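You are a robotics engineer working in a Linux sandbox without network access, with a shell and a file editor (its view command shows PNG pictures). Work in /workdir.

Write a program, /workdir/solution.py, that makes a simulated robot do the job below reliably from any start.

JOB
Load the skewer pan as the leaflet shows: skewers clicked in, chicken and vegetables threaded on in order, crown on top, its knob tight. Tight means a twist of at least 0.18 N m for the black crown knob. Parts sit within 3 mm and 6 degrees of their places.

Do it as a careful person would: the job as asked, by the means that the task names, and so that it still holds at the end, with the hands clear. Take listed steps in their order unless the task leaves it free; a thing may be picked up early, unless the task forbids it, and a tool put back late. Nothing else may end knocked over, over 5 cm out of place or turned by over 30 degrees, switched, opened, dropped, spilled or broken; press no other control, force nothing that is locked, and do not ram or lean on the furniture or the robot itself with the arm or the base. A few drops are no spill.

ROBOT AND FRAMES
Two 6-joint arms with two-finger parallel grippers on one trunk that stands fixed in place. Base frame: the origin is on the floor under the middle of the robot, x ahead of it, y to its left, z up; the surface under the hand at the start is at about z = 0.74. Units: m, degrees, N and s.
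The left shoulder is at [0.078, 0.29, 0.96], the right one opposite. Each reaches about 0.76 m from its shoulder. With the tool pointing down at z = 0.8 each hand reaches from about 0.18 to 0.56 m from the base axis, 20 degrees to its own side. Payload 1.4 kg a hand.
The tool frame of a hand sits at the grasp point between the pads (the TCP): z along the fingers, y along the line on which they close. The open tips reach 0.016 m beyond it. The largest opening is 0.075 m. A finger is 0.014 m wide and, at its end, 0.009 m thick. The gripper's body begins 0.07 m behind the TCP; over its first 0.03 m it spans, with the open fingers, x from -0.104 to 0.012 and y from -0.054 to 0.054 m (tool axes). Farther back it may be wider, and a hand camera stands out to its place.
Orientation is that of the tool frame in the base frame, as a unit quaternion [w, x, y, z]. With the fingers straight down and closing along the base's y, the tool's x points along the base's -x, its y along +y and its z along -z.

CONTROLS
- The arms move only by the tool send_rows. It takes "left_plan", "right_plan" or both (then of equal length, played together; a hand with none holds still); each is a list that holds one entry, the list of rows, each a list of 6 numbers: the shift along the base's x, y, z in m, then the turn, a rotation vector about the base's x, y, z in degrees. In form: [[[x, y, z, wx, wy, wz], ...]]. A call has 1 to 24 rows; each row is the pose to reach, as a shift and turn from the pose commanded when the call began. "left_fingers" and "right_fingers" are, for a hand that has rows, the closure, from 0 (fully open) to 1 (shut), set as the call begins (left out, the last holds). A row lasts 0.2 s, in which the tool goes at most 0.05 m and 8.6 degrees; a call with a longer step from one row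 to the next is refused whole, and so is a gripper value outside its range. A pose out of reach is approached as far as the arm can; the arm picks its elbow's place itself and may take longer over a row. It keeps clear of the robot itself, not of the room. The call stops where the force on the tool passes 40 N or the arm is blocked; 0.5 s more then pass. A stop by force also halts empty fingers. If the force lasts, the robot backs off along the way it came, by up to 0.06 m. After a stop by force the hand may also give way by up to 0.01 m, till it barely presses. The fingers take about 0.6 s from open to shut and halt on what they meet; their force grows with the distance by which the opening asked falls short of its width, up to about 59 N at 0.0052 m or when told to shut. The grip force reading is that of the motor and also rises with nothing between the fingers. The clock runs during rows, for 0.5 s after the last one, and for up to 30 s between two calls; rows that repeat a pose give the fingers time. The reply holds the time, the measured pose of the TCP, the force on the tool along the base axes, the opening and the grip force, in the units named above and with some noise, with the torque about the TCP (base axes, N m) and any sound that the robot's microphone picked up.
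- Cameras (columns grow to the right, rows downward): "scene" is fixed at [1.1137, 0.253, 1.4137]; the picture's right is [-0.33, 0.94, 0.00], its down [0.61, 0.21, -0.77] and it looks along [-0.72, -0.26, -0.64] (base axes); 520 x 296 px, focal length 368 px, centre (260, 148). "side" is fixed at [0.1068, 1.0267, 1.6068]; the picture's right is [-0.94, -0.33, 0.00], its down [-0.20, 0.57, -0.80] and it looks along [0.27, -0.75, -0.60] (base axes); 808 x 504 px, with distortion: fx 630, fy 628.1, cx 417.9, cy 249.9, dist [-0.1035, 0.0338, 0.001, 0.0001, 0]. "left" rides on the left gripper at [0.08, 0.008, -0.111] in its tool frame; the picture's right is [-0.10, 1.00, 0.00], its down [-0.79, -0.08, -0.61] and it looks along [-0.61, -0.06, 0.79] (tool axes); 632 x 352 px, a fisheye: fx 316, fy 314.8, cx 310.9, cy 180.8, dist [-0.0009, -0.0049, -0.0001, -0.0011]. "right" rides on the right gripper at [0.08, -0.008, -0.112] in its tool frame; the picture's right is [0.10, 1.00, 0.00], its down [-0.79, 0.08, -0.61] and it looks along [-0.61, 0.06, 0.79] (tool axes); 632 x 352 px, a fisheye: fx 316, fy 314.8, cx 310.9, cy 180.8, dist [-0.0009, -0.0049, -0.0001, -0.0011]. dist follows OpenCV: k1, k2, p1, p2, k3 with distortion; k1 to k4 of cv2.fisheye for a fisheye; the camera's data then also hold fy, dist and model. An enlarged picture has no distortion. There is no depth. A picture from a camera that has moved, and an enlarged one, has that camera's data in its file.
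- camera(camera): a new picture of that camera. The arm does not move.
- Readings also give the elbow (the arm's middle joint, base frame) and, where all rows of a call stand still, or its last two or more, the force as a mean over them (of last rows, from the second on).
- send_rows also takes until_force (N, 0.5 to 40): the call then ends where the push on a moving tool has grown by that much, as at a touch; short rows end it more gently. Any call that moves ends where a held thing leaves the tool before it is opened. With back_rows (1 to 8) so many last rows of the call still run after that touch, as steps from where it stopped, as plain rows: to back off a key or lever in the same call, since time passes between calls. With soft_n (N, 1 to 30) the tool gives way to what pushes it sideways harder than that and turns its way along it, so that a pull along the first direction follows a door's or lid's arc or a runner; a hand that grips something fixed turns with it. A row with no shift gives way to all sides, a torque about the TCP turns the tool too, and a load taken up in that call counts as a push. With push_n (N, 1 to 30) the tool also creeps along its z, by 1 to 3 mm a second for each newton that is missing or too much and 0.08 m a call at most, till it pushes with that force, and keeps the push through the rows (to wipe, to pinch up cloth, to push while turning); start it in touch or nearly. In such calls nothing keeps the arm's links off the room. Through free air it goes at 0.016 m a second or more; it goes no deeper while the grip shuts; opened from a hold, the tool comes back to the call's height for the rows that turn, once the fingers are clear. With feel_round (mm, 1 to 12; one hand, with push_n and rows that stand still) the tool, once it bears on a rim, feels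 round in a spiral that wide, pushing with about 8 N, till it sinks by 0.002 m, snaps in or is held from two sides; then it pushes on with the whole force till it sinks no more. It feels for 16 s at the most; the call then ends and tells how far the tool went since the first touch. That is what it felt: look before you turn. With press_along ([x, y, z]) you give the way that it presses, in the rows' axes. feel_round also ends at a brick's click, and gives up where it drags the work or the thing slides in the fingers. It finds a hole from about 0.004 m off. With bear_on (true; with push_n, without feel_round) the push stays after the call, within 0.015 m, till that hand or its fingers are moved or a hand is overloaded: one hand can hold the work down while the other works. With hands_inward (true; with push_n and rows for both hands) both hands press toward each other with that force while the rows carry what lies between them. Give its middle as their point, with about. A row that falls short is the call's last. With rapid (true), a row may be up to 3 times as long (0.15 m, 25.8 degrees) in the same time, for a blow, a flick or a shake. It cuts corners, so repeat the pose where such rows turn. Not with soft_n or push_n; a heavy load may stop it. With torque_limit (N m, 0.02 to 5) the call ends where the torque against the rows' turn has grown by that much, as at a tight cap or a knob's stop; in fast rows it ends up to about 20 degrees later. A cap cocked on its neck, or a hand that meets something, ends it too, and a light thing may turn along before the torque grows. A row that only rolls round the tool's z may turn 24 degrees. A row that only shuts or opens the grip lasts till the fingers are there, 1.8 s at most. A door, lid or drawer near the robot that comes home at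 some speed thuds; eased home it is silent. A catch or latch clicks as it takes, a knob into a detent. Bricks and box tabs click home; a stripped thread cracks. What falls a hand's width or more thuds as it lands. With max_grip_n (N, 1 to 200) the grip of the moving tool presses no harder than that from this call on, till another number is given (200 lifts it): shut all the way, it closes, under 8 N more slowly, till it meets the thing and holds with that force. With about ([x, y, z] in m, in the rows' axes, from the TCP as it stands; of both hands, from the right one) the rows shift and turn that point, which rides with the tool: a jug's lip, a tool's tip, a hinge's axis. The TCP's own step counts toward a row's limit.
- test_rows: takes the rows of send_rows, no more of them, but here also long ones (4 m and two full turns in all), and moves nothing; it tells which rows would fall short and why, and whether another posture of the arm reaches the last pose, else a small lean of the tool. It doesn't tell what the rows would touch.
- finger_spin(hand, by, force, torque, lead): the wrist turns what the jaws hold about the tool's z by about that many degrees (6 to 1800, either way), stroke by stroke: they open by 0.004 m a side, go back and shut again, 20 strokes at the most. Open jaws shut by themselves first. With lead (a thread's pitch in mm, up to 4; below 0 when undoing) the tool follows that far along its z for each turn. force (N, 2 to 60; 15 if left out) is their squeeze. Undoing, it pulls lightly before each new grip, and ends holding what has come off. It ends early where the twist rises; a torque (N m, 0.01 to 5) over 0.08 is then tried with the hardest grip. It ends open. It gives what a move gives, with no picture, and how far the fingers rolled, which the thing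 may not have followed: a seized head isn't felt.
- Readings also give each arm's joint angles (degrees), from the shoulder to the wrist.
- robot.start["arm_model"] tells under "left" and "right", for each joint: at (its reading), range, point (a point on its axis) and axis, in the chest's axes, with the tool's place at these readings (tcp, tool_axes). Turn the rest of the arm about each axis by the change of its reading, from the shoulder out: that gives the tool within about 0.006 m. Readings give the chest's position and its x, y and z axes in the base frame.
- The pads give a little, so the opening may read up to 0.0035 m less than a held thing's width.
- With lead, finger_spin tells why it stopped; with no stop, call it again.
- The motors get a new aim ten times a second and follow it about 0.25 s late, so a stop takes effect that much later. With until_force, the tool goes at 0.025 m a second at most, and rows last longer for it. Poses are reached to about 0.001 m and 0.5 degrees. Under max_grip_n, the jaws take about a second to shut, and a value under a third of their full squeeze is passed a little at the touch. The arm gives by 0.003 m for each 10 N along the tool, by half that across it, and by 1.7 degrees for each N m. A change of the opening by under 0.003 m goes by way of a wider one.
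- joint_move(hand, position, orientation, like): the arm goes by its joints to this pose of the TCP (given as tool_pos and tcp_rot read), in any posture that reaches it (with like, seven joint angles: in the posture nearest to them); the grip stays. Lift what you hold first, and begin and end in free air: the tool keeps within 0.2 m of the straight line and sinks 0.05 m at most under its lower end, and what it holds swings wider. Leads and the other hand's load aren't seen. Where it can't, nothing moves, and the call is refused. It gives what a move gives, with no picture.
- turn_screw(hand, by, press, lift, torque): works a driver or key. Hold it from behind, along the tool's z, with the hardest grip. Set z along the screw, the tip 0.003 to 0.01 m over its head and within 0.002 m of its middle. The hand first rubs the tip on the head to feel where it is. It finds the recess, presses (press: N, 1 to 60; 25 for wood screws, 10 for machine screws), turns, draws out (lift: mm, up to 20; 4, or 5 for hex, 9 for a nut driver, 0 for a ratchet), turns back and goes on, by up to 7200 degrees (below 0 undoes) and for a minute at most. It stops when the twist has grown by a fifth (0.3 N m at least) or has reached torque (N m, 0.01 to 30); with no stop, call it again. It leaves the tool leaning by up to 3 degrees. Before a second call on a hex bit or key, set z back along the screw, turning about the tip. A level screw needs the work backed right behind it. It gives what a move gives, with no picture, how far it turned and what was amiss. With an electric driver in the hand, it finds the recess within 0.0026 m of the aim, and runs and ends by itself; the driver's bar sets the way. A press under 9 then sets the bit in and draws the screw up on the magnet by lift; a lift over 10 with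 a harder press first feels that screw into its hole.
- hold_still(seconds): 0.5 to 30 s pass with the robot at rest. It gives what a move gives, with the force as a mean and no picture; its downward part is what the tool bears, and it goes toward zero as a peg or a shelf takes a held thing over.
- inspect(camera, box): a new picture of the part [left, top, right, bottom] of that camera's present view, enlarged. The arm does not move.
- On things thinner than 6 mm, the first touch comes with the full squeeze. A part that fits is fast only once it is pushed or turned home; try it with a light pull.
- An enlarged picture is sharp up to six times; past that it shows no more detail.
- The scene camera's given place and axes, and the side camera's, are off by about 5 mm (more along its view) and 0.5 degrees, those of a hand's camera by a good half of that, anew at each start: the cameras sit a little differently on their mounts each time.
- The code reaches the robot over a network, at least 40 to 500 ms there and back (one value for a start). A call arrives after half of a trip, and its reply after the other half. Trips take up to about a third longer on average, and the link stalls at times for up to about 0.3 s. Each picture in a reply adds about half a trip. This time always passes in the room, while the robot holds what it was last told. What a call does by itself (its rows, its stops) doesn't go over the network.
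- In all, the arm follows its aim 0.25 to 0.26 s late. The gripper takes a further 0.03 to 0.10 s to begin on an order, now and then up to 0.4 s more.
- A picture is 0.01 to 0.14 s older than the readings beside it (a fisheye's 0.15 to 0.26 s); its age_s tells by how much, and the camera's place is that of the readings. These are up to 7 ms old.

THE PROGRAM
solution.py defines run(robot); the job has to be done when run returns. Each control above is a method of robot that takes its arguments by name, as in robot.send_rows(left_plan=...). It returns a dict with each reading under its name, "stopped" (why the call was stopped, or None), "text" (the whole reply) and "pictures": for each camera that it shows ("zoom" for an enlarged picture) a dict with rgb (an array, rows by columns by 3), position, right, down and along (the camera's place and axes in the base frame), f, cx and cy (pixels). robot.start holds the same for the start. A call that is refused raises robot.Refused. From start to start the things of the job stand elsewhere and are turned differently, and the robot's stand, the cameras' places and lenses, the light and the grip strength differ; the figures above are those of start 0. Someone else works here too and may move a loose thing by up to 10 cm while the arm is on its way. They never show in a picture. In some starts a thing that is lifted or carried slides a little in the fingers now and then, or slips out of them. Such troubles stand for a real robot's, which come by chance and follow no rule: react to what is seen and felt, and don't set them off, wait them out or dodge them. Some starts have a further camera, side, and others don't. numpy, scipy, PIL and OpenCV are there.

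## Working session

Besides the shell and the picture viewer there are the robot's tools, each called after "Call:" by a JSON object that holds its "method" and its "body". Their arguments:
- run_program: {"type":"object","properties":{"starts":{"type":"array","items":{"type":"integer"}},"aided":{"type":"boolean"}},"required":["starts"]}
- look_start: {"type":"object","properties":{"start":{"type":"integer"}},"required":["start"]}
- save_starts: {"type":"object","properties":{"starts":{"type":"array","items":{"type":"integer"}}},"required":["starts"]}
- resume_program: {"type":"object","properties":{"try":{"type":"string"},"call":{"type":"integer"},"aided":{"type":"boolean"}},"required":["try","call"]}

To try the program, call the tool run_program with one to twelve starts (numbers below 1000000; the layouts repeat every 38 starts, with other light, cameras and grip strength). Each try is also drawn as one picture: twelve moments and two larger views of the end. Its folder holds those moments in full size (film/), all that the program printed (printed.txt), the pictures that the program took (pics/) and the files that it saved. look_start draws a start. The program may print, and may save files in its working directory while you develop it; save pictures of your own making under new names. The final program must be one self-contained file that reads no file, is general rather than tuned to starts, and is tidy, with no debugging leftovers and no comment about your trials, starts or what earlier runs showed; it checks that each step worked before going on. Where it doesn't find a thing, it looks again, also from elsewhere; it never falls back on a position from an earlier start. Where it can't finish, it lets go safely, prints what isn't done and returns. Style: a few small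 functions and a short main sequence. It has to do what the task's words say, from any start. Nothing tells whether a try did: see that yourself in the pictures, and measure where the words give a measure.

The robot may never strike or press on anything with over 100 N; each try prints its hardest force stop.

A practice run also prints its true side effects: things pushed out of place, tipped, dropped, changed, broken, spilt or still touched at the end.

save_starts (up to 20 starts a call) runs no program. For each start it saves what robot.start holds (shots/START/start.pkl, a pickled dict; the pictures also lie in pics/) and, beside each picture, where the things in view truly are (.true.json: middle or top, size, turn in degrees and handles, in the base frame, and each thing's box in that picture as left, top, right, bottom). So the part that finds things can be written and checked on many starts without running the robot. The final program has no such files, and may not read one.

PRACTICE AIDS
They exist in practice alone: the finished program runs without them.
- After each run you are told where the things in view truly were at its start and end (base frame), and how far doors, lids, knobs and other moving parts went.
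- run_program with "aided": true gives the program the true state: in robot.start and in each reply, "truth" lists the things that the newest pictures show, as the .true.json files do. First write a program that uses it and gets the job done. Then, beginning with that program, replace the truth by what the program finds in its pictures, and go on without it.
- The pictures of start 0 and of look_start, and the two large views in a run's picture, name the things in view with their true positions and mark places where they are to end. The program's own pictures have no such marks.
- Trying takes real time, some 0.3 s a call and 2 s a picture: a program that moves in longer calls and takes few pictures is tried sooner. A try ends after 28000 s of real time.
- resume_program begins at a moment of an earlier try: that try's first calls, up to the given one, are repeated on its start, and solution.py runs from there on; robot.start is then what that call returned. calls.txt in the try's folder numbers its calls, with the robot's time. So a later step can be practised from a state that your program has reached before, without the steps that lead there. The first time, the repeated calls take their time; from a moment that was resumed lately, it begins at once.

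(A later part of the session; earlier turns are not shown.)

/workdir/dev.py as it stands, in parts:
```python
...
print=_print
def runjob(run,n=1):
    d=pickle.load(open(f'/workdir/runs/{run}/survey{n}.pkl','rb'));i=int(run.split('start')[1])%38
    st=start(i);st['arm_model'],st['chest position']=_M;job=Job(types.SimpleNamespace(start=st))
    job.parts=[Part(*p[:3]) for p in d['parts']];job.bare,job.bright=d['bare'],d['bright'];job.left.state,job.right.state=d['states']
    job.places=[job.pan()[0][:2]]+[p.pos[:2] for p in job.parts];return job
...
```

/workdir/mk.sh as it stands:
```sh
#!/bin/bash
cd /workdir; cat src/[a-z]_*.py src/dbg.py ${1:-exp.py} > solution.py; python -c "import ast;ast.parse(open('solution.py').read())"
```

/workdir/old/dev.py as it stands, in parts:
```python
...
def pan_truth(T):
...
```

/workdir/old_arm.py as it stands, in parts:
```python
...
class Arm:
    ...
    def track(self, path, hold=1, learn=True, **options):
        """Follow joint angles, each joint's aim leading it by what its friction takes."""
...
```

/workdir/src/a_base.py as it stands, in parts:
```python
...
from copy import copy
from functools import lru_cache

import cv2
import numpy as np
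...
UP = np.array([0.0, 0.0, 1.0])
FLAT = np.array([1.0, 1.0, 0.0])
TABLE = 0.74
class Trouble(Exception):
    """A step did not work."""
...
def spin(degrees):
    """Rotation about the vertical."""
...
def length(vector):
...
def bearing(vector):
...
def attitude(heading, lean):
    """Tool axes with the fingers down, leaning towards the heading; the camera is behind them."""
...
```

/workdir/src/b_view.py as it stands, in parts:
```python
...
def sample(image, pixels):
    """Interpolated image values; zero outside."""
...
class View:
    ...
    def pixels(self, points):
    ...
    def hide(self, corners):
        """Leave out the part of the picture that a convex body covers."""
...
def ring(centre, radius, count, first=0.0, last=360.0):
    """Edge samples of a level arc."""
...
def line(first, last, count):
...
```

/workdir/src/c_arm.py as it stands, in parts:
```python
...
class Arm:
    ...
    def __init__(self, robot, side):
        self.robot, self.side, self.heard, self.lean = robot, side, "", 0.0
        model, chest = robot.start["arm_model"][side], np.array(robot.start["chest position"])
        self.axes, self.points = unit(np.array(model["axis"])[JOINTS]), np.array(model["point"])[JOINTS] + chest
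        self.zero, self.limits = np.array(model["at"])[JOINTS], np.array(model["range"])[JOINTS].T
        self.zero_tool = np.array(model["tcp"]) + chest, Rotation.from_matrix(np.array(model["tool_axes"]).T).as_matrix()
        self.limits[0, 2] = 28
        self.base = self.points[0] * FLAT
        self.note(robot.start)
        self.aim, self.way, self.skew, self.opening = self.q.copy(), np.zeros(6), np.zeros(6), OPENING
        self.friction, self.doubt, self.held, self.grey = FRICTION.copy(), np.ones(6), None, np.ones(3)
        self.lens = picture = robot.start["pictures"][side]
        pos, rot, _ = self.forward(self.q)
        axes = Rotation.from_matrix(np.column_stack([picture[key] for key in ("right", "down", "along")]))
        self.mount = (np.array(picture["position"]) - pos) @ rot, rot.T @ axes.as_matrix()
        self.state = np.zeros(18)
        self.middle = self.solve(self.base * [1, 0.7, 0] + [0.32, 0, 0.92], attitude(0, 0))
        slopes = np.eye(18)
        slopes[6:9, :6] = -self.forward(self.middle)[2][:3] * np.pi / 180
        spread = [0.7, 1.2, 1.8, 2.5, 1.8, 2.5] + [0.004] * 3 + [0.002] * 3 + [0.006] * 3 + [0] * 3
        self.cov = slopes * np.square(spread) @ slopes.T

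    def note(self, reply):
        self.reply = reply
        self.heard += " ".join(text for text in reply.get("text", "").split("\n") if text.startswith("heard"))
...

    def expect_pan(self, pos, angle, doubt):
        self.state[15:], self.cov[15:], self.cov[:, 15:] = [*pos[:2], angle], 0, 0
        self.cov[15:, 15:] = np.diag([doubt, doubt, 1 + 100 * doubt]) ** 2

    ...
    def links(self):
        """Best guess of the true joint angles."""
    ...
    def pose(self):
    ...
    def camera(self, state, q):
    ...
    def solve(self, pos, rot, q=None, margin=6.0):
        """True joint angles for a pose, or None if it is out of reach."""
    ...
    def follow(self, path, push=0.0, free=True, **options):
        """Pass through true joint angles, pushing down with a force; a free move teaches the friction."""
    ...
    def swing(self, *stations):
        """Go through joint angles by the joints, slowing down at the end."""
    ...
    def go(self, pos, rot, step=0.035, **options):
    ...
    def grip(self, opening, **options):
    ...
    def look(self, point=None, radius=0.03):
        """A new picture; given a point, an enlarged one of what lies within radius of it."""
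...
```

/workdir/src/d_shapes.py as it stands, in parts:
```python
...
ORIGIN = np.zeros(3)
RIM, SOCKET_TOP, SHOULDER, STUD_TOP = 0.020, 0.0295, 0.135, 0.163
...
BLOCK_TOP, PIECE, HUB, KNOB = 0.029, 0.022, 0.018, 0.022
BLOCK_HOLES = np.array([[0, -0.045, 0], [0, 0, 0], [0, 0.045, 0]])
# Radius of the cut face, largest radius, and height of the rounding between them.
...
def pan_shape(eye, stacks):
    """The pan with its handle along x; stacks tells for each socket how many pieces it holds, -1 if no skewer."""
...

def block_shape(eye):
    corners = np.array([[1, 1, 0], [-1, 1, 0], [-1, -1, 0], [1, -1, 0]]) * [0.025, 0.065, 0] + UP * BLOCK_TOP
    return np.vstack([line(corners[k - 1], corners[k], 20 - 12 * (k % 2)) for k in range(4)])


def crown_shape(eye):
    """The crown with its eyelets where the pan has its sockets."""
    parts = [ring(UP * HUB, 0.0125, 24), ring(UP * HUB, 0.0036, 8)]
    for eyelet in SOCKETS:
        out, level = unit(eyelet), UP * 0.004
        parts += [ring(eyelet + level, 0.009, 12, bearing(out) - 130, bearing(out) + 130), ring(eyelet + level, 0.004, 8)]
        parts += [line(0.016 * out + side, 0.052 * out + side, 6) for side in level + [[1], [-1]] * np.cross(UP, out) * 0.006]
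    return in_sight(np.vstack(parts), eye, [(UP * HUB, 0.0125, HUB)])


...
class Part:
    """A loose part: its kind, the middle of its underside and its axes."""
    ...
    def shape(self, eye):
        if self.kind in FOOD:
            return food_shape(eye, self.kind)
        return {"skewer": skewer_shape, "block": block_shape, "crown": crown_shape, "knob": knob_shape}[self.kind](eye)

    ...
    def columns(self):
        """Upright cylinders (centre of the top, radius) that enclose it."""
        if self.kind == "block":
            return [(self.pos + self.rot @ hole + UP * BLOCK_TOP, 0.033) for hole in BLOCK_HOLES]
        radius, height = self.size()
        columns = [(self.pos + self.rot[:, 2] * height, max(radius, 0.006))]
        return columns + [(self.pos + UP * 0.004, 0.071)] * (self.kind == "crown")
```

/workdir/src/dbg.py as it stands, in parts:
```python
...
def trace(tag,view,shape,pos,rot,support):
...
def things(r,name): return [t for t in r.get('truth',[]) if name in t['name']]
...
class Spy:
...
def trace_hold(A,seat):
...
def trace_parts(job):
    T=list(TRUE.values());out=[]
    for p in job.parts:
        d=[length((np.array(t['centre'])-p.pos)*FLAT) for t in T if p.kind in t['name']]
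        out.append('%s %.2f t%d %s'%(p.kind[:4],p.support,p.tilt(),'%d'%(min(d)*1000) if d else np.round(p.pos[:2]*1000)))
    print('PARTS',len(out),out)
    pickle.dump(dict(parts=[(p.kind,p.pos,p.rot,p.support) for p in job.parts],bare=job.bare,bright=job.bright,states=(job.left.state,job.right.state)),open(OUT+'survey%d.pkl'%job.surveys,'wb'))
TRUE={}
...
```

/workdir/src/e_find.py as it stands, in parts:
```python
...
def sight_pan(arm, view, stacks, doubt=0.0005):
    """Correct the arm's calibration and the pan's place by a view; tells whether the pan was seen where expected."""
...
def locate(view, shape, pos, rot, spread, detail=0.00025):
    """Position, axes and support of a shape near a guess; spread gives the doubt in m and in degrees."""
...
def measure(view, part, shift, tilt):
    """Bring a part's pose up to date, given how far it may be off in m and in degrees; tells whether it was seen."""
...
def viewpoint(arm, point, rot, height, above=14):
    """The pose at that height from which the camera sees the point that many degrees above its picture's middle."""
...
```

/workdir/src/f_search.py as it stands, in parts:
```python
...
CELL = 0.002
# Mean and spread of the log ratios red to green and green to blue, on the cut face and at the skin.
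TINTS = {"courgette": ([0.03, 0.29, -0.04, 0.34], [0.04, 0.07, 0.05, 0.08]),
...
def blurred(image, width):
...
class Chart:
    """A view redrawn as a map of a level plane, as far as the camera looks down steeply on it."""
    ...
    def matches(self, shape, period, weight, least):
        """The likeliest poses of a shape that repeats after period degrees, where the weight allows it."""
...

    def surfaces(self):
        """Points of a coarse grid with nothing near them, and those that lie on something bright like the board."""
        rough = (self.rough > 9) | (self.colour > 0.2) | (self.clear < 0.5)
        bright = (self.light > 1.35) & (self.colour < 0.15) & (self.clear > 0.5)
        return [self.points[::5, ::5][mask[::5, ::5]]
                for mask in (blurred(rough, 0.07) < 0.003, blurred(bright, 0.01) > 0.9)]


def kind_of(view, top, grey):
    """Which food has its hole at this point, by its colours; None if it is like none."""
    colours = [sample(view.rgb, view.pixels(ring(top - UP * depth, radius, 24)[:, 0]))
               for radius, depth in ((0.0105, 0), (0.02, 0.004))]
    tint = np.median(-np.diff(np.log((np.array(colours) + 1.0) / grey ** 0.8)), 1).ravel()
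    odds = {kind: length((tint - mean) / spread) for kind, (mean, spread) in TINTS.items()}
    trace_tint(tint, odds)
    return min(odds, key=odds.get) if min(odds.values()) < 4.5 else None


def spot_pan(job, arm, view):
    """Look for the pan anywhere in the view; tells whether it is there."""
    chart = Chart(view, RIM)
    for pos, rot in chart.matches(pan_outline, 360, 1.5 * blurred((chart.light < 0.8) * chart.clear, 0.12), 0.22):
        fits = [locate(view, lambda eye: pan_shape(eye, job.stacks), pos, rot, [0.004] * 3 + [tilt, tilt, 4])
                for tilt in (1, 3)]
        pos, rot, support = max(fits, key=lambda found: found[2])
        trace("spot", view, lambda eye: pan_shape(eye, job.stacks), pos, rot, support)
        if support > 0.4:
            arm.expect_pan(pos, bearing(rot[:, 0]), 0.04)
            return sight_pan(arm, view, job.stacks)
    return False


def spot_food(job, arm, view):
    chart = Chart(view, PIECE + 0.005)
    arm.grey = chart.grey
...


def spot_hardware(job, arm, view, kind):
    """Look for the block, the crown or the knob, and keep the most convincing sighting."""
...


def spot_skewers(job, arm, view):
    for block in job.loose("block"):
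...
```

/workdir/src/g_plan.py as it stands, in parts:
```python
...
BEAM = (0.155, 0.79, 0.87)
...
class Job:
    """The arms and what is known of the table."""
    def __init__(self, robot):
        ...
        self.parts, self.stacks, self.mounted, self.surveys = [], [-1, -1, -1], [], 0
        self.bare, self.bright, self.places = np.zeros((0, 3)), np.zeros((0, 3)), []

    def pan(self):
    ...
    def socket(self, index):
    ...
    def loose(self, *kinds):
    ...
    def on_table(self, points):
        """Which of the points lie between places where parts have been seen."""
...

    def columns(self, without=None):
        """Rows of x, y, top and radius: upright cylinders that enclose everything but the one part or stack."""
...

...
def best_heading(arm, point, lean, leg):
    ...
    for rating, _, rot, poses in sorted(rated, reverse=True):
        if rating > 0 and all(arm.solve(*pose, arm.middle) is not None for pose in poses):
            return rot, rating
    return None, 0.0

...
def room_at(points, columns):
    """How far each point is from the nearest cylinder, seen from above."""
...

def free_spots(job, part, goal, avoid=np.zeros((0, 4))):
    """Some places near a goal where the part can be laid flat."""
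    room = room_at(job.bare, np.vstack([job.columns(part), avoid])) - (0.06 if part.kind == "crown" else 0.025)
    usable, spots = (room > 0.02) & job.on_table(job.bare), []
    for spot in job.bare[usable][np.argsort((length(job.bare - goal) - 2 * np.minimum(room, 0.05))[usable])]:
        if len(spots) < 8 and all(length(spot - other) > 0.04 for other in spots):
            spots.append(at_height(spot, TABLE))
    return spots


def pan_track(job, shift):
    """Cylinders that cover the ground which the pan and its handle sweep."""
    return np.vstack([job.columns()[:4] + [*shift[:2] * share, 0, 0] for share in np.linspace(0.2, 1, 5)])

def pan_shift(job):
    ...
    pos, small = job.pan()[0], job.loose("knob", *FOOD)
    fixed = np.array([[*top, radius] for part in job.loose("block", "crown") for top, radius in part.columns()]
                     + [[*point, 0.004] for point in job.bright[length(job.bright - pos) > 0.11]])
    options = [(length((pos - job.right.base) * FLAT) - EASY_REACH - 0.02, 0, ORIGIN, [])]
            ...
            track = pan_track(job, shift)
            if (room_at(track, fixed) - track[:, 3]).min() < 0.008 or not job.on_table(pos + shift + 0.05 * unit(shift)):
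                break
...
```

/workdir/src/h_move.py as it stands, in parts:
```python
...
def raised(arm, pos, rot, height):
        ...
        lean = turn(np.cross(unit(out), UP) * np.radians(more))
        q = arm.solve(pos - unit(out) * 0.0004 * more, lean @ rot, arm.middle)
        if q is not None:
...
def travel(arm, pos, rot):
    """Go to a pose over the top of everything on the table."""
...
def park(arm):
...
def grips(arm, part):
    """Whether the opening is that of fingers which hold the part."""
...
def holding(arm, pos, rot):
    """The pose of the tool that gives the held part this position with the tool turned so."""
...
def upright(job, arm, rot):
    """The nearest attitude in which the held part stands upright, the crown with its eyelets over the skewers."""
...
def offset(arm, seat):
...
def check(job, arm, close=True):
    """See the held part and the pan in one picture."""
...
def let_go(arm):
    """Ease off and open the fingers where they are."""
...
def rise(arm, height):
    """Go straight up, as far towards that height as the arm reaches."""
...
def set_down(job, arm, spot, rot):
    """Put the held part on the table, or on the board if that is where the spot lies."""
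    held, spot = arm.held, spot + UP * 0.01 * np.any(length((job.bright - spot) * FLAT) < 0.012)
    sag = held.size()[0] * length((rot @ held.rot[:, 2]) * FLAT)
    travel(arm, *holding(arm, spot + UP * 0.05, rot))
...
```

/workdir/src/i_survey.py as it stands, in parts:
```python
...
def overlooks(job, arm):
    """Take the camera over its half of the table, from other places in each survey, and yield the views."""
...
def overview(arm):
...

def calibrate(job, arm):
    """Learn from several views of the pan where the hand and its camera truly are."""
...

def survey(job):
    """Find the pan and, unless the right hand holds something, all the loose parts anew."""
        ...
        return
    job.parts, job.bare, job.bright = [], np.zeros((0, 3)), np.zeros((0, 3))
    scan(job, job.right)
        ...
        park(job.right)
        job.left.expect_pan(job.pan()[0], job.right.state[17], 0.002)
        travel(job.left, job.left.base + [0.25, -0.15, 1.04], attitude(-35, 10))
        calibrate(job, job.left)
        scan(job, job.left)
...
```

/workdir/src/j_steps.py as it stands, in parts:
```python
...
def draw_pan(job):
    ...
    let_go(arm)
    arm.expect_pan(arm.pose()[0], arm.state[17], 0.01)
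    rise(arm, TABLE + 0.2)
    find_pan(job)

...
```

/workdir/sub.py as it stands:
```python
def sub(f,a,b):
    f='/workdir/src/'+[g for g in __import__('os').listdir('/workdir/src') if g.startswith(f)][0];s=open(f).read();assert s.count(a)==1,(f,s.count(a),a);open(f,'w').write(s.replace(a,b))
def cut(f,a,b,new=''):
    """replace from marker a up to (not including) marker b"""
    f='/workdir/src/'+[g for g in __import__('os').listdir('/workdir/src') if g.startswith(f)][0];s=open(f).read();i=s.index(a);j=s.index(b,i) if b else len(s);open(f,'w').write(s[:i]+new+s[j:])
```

```bash
cd /workdir; python - <<'E'
from sub import *
cut('d_','def block_shape','def crown_shape','''def rectangle(corner, count):
    corners = np.array([[1, 1, 1], [-1, 1, 1], [-1, -1, 1], [1, -1, 1]]) * corner
    return np.vstack([line(corners[k - 1], corners[k], int(count * corner[1 - k % 2])) for k in range(4)])


def block_shape(eye):
    return rectangle([0.025, 0.065, BLOCK_TOP], 320)


def board_shape(eye):
    return rectangle(BOARD, 140)


''')
sub('d_','BLOCK_HOLES = ','BOARD = np.array([0.115, 0.15, 0.01])\nBLOCK_HOLES = ')
sub('d_','''        return {"skewer": skewer_shape, "block": block_shape, "crown": crown_shape, "knob": knob_shape}[self.kind](eye)''',
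'''        return {"skewer": skewer_shape, "block": block_shape, "board": board_shape, "crown": crown_shape,
                "knob": knob_shape}[self.kind](eye)''')
sub('d_','''        if self.kind == "block":
''','''        if self.kind == "board":
            return []
        if self.kind == "block":
''')
cut('f_','\n    def surfaces','\n\ndef kind_of')
cut('f_','def spot_pan','def spot_food','''def spot_pan(job, view):
    """The pan's position and axes, if it is anywhere in the view."""
    chart = Chart(view, RIM)
    guesses = chart.matches(pan_outline, 360, 1.5 * blurred((chart.light < 0.8) * chart.clear, 0.12), 0.22)
    fits = [locate(view, lambda eye: pan_shape(eye, job.stacks), pos, spin(angle) @ rot, [0.004] * 3 + [2, 2, 3])
            for pos, rot in guesses for angle in (0, -6, 6, -12, 12)]
    pos, rot, support = max(fits, key=lambda found: found[2], default=(None, None, 0))
    if fits: trace("spot", view, lambda eye: pan_shape(eye, job.stacks), pos, rot, support)
    return (pos, rot) if support > 0.4 else None


''')
cut('f_','def spot_hardware','def spot_skewers','''def likeness(job, chart, kind):
    """For each cell, whether the colours and the things already known allow it to be the middle of such a part."""
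    if kind == "board":
        return 1.5 * blurred((chart.light > 1.15) * chart.clear, 0.1)
    weight = 8 * blurred(chart.colour, 0.04) - 0.4 if kind == "block" else 1.6 - 10 * blurred(chart.colour, 0.03)
    if kind == "knob":
        weight = np.min([weight, 2.2 - 1.5 * blurred(chart.light, 0.02), 1.8 - blurred(chart.rough, 0.014) / 6], 0)
    return weight * (room_at(chart.points, job.columns(*job.loose(kind))) > 0.008)


def spot_hardware(job, arm, view, kind):
    """Look for a part of which there is one, and keep the most convincing sighting."""
    (height, period, radius), best = HARDWARE[kind], max([0.42] + [part.support for part in job.loose(kind)])
    chart = Chart(view, height)
    for pos, rot in chart.matches(Part(kind, ORIGIN).shape, period, likeness(job, chart, kind), 0.35) if best < 0.6 else []:
        part, close = Part(kind, pos, rot), arm.look(pos + UP * height, radius) if radius else view
        measure(close, part, 0.003, 1)
        part.support *= sample(close.clear, close.pixels(part.shape(UP + 0.001)[:, 0] @ part.rot.T + part.pos)).mean()
        if part.support > best:
            job.parts, best = [other for other in job.parts if other.kind != kind] + [part], part.support


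''')
sub('f_','# Mean and spread','''# Height of the outline to search for, the turn after which it repeats, and the radius of a close look.
HARDWARE = {"board": (BOARD[2], 180, None), "block": (BLOCK_TOP, 180, 0.08), "crown": (0.004, 120, 0.08),
            "knob": (KNOB, 60, 0.03)}
# Mean and spread''')
cut('i_','def calibrate','def survey','''def calibrate(job, arm, locked):
    """Learn from several views of the pan where the hand and its camera truly are."""
    arm.cov[:15, :15] += 0.2 * arm.first_cov[:15, :15]
    middle, seen = np.r_[arm.state[15:17], TABLE + 0.03], []
    for swerve, lean, height in (0, 10, 1.02), (-45, 0, 1.0), (-15, 30, 1.02), (45, 0, 1.0), (15, 20, 1.08), (0, 15, 1.0):
        poses = (viewpoint(arm, middle, attitude(bearing(middle - arm.base) + swerve, lean + more), height)
                 for more in range(0, 50, 5))
        postures = (arm.solve(pos, rot, arm.middle) for pos, rot in poses if length((pos - arm.base) * FLAT) > 0.2)
        q = next((q for q in postures if q is not None), None)
        if q is not None:
            arm.swing(q)
            view = overview(arm)
            if not locked and (found := spot_pan(job, view)):
                arm.expect_pan(*found, 0.04)
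                locked = True
            seen.append(locked and sight_pan(arm, view, job.stacks))
    if sum(seen) < 2 or not seen[-1]:
        raise Trouble("the %s hand has lost sight of the pan" % arm.side)


def find_pan(job):
    job.surveys += 1
    park(job.left)
    found = next(filter(None, (spot_pan(job, view) for view in overlooks(job, job.right))), None)
    if found is None:
        raise Trouble("the pan is not found")
    job.right.expect_pan(*found, 0.04)
    calibrate(job, job.right, locked=False)


def scan(job, arm):
    for view in overlooks(job, arm):
        for index, count in enumerate(job.stacks):
            if count > 0:
                view.hide(np.vstack([ring(job.socket(index) + UP * z, 0.028, 12)[:, 0] for z in (0, 0.005 + PIECE * count)]))
        spot_food(job, arm, view)
        for kind in HARDWARE:
            if kind not in job.mounted:
                spot_hardware(job, arm, view, kind)
        spot_skewers(job, arm, view)


''')
sub('i_',"job.parts, job.bare, job.bright = [], np.zeros((0, 3)), np.zeros((0, 3))","job.parts = job.loose(\"board\")")
sub('i_',"job.left.expect_pan(job.pan()[0], job.right.state[17], 0.002)","job.left.expect_pan(*job.pan(), 0.002)")
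sub('i_',"calibrate(job, job.left)","calibrate(job, job.left, locked=True)")
sub('c_',"def expect_pan(self, pos, angle, doubt):","def expect_pan(self, pos, rot, doubt):")
sub('c_',"[*pos[:2], angle], 0, 0","[*pos[:2], bearing(rot[:, 0])], 0, 0")
sub('c_',"@ slopes.T\n\n    def note","@ slopes.T\n        self.first_cov = self.cov.copy()\n\n    def note")
sub('j_',"arm.expect_pan(arm.pose()[0], arm.state[17], 0.01)\n    rise(arm, TABLE + 0.2)\n    find_pan(job)","arm.expect_pan(arm.pose()[0], job.pan()[1], 0.01)\n    rise(arm, TABLE + 0.2)\n    calibrate(job, arm, locked=False)")
sub('g_',"        self.bare, self.bright, self.places = np.zeros((0, 3)), np.zeros((0, 3)), []\n","        self.places = []\n")
sub('g_','''    def columns(self, without=None):''','''    def off_board(self, points):
        """How far the points are outside the board's edge."""
        for board in self.loose("board"):
            beyond = np.abs((points - board.pos) @ board.rot)[..., :2] - BOARD[:2]
            return length(np.maximum(beyond, 0)) + np.minimum(beyond.max(-1), 0)
        return np.ones(points.shape[:-1])

    def columns(self, without=None):''')
cut('g_','def free_spots','def pan_track','''def free_spots(job, part, goal, avoid=np.zeros((0, 4))):
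    """Some places near a goal where the part can be laid flat."""
    grid = np.mgrid[BEAM[0] + 0.05:0.7:0.01, -0.5:0.5:0.01, TABLE:1].reshape(3, -1).T
    radius = 0.07 if part.kind == "crown" else 0.025
    room = room_at(grid, np.vstack([job.columns(part), avoid])) - radius
    usable, spots = (room > 0.02) & (np.abs(job.off_board(grid)) > radius + 0.012) & job.on_table(grid), []
    for spot in grid[usable][np.argsort((length(grid - goal) - 2 * np.minimum(room, 0.05))[usable])]:
        if len(spots) < 8 and all(length(spot - other) > 0.04 for other in spots):
            spots.append(spot + UP * BOARD[2] * (job.off_board(spot) < 0))
    return spots


''')
sub('g_','''for top, radius in part.columns()]
                     + [[*point, 0.004] for point in job.bright[length(job.bright - pos) > 0.11]])''','''for top, radius in part.columns()]).reshape(-1, 4)''')
sub('g_',"""            if (room_at(track, fixed) - track[:, 3]).min() < 0.008 or not""","""            room = np.minimum(room_at(track, fixed), job.off_board(track[:, :3])) - track[:, 3]
            if room.min() < 0.008 or not""")
sub('g_',"""        if rating > 0 and all(arm.solve(*pose, arm.middle) is not None for pose in poses):
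            return rot, rating
""","""        postures = list(takewhile(lambda q: q is not None, (arm.solve(*pose, arm.middle) for pose in poses if rating > 0)))
        if len(postures) == len(poses):
            return rot, rating * np.interp(min(q[2] for q in postures), [34, 48], [0.3, 1])
""")
sub('a_',"from functools import lru_cache\n","from functools import lru_cache\nfrom itertools import takewhile\n")
sub('h_',"""    held, spot = arm.held, spot + UP * 0.01 * np.any(length((job.bright - spot) * FLAT) < 0.012)
""","    held = arm.held\n")
sub('h_',"Put the held part on the table, or on the board if that is where the spot lies.","Put the held part down on a spot.")
sub('h_',"lean @ rot, arm.middle)","lean @ rot, arm.middle, margin=0.0)")
sub('dbg',"bare=job.bare,bright=job.bright,","")
E
sed -i "s/job.bare,job.bright=d\['bare'\],d\['bright'\];//; /for p in job.bare/d; s/    for p in job.bright: .*/    for b in job.loose('board'): [cv2.circle(im,px(p),1,(255,255,255),-1) for p in board_shape(0)[:,0]@b.rot.T+b.pos]/" dev.py
cat > exp.py <<'E'
def step(job,f,*a):
    for n in range(3):
        try: return f(job,*a)
        except Trouble as t:
            print('TROUBLE',t)
            if n==2: raise
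            for A in job.left,job.right:
                if A.held and not grips(A,A.held): A.held=None
                rise(A,.97)
            survey(job)
def arc(A,seat,rot,a,b,step=7.):
    path=[];q=A.links()
    for t in np.linspace(a,b,int(abs(b-a)/step)+2)[1:]:
        q=A.solve(*holding(A,seat,spin(t)@rot),q,margin=0.)
        path.append(q)
    return path
def run(robot):
    robot=Spy(robot);job=Job(robot);A=job.right
    step(job,survey);step(job,draw_pan)
    step(job,put_crown)
    robot.camera(camera='scene');print(things(robot.last,'crown'))
    seat=lambda:job.pan()[0]+UP*(SHOULDER+HUB)
    rot=step(job,fetch,'knob',seat(),TABLE+.21)
    travel(A,*holding(A,seat()+UP*.04,rot));check(job,A,False)
    rot=upright(job,A,rot);rot=spin(bearing(seat()-A.base)-bearing(-rot[:,0]))@rot
    h=max(h for h in (15,30,45,60,90) if all(A.solve(*holding(A,seat()+UP*.025,spin(t)@rot),A.middle) is not None for t in (-h,h)));print('half',h)
    for count,height in enumerate([.024]+[.018]*4):
        rot=upright(job,A,rot);A.go(*holding(A,seat()+UP*height,spin(h)@rot),step=.012);check(job,A);trace_hold(A,seat())
        if count and length(offset(A,seat())*FLAT)<.001: break
    A.go(*holding(A,seat()+UP*.009,spin(h)@rot),step=.004,free=False);check(job,A);trace_hold(A,seat())
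    z=.0095;stops=0;t0=A.reply['clock']
    for n in range(40):
        try: A.follow(arc(A,seat()+UP*z,rot,h,-h),push=2.,free=False,torque_limit=(.25,.25,.4,1.,2.)[stops])
        except Trouble as t: print('STOP',t);stops+=1
        print('stroke',n,'t',A.reply['clock'],'q',A.q,'aim-q',A.aim-A.q,'T',A.reply['right_torque'],'F',A.reply['right_wrist_force'],'gap',A.gap,'head',bearing(-A.pose()[1][:,0]))
        held=A.held;let_go(A);A.held=held
        here=bearing(-A.pose()[1][:,0])-bearing(-rot[:,0])
        A.follow(arc(A,seat()+UP*z,rot,here,h))
        v=A.look(seat()+UP*.01,.06);p,r=A.pose()
        f=max((locate(v,knob_shape,seat()+UP*z,spin(a),[.0015,.0015,.0015,.3,.3,8]) for a in range(0,60,15)),key=lambda f:f[2]);trace('knob',v,knob_shape,*f)
        sight_pan(A,A.look(),job.stacks,.002)
        robot.camera(camera='scene');print('  knob',(f[0]-seat())*1000,bearing(f[1][:,0])%60,'pan',pan_truth(robot.last)[1],A.state[17])
        if stops>4 or abs(pan_truth(robot.last)[1]-pan_truth(robot.start)[1])>25: break
        z=max(0,z-h/180*.001)
        A.grip(0,max_grip_n=30)
    A.held=None;rise(A,.96)
    park(A)
E
./mk.sh
```

```text
(no output)
```

Call:
{"method": "run_program", "body": {"starts": [2,0], "aided": true}}

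```text
start 2: the program ran to its end; ended at 754 s after 372 calls; force stops 0; side effects: none; picture: runs/027_start2/film.png
truly, at the start (base frame, m): skewer pan middle [0.429, -0.15, 0.821], turned -84.0 degrees; squash round middle [0.485, 0.053, 0.751], turned 70.0 degrees; chicken chunk middle [0.222, 0.208, 0.761], turned 168.0 degrees; courgette round middle [0.175, 0.269, 0.751], turned 175.0 degrees; carrot round middle [0.312, 0.118, 0.761], turned 144.0 degrees; courgette round middle [0.394, 0.346, 0.761], turned 59.0 degrees; chicken chunk middle [0.384, 0.419, 0.751], turned -163.0 degrees; courgette round middle [0.313, 0.283, 0.761], turned -6.0 degrees; squash round middle [0.528, 0.239, 0.751], turned 20.0 degrees; carrot round middle [0.472, 0.17, 0.751], turned -179.0 degrees; chicken chunk middle [0.231, 0.412, 0.751], turned 20.0 degrees; carrot round middle [0.231, 0.126, 0.761], turned 166.0 degrees; squash round middle [0.401, 0.099, 0.761], turned 95.0 degrees; three-armed crown middle [0.215, -0.227, 0.749], turned 65.0 degrees; steel skewer middle [0.257, 0.005, 0.823], turned -87.0 degrees; steel skewer middle [0.259, -0.04, 0.823], turned -87.0 degrees
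truly, at the end (base frame, m): skewer pan middle [0.418, -0.155, 0.821], turned -110.0 degrees; squash round middle [0.485, 0.053, 0.751], turned 70.0 degrees; chicken chunk middle [0.222, 0.208, 0.761], turned 168.0 degrees; courgette round middle [0.175, 0.269, 0.751], turned 175.0 degrees; carrot round middle [0.312, 0.118, 0.761], turned 144.0 degrees; courgette round middle [0.394, 0.346, 0.761], turned 59.0 degrees; chicken chunk middle [0.384, 0.419, 0.751], turned -163.0 degrees; courgette round middle [0.313, 0.283, 0.761], turned -6.0 degrees; squash round middle [0.528, 0.239, 0.751], turned 20.0 degrees; carrot round middle [0.472, 0.17, 0.751], turned -179.0 degrees; chicken chunk middle [0.231, 0.412, 0.751], turned 20.0 degrees; carrot round middle [0.231, 0.126, 0.761], turned 166.0 degrees; squash round middle [0.401, 0.099, 0.761], turned 95.0 degrees; three-armed crown middle [0.426, -0.109, 0.884], turned 10.0 degrees; steel skewer middle [0.257, 0.005, 0.823], turned -87.0 degrees; steel skewer middle [0.259, -0.04, 0.823], turned -87.0 degrees

start 0: the program crashed; ended at 1046 s after 486 calls; force stops 0; side effects: none; picture: runs/027_start0/film.png
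truly, at the start (base frame, m): skewer pan middle [0.551, -0.165, 0.821], turned -97.0 degrees; squash round middle [0.5, 0.166, 0.761], turned -84.0 degrees; chicken chunk middle [0.444, 0.419, 0.751], turned -33.0 degrees; courgette round middle [0.292, 0.334, 0.757], turned 111.0 degrees; carrot round middle [0.559, 0.088, 0.751], turned -105.0 degrees; courgette round middle [0.441, 0.076, 0.761], turned 95.0 degrees; chicken chunk middle [0.634, 0.079, 0.751], turned 67.0 degrees; courgette round middle [0.299, 0.163, 0.758], turned 1.0 degrees; squash round middle [0.385, 0.182, 0.761], turned -118.0 degrees; carrot round middle [0.511, 0.236, 0.761], turned -61.0 degrees; chicken chunk middle [0.479, 0.359, 0.761], turned -90.0 degrees; carrot round middle [0.28, 0.022, 0.751], turned 40.0 degrees; squash round middle [0.355, 0.007, 0.751], turned -80.0 degrees; three-armed crown middle [0.347, -0.294, 0.749], turned -76.0 degrees; steel skewer middle [0.325, -0.064, 0.823], turned -72.0 degrees; steel skewer middle [0.339, -0.107, 0.823], turned -72.0 degrees
truly, at the end (base frame, m): skewer pan middle [0.483, -0.197, 0.821], turned -98.0 degrees; squash round middle [0.5, 0.166, 0.761], turned -84.0 degrees; chicken chunk middle [0.444, 0.419, 0.751], turned -33.0 degrees; courgette round middle [0.292, 0.334, 0.757], turned 111.0 degrees; carrot round middle [0.559, 0.088, 0.751], turned -105.0 degrees; courgette round middle [0.441, 0.076, 0.761], turned 95.0 degrees; chicken chunk middle [0.634, 0.079, 0.751], turned 67.0 degrees; courgette round middle [0.299, 0.163, 0.758], turned 1.0 degrees; squash round middle [0.385, 0.182, 0.761], turned -118.0 degrees; carrot round middle [0.511, 0.236, 0.761], turned -61.0 degrees; chicken chunk middle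 [0.479, 0.359, 0.761], turned -90.0 degrees; carrot round middle [0.28, 0.022, 0.751], turned 40.0 degrees; squash round middle [0.355, 0.007, 0.751], turned -80.0 degrees; three-armed crown middle [0.501, -0.166, 0.884], turned -95.0 degrees; steel skewer middle [0.325, -0.064, 0.823], turned -72.0 degrees; steel skewer middle [0.339, -0.107, 0.823], turned -72.0 degrees
Traceback (most recent call last):
  File "solution.py", line 1447, in run
    A.held=None;rise(A,.96)
                ~~~~^^^^^^^
  File "solution.py", line 1074, in rise
    return arm.go(at_height(pos, z), rot, step=0.025)
           ~~~~~~^^^^^^^^^^^^^^^^^^^^^^^^^^^^^^^^^^^^
  File "solution.py", line 379, in go
    self.follow(eased([self.links()] + self.straight(pos, rot, step)), **options)
    ~~~~~~~~~~~^^^^^^^^^^^^^^^^^^^^^^^^^^^^^^^^^^^^^^^^^^^^^^^^^^^^^^^^^^^^^^^^^^
  File "solution.py", line 347, in follow
    self.send(aims + aims[-1:], **options)
    ~~~~~~~~~^^^^^^^^^^^^^^^^^^^^^^^^^^^^^
  File "solution.py", line 322, in send
    raise Trouble("the %s arm was stopped: %s" % (self.side, self.reply["stopped"]))
<run_path>.Trouble: the right arm was stopped: stopped in row 5 (right hand): the held thing left the tool; the commanded pose is now the measured one
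```

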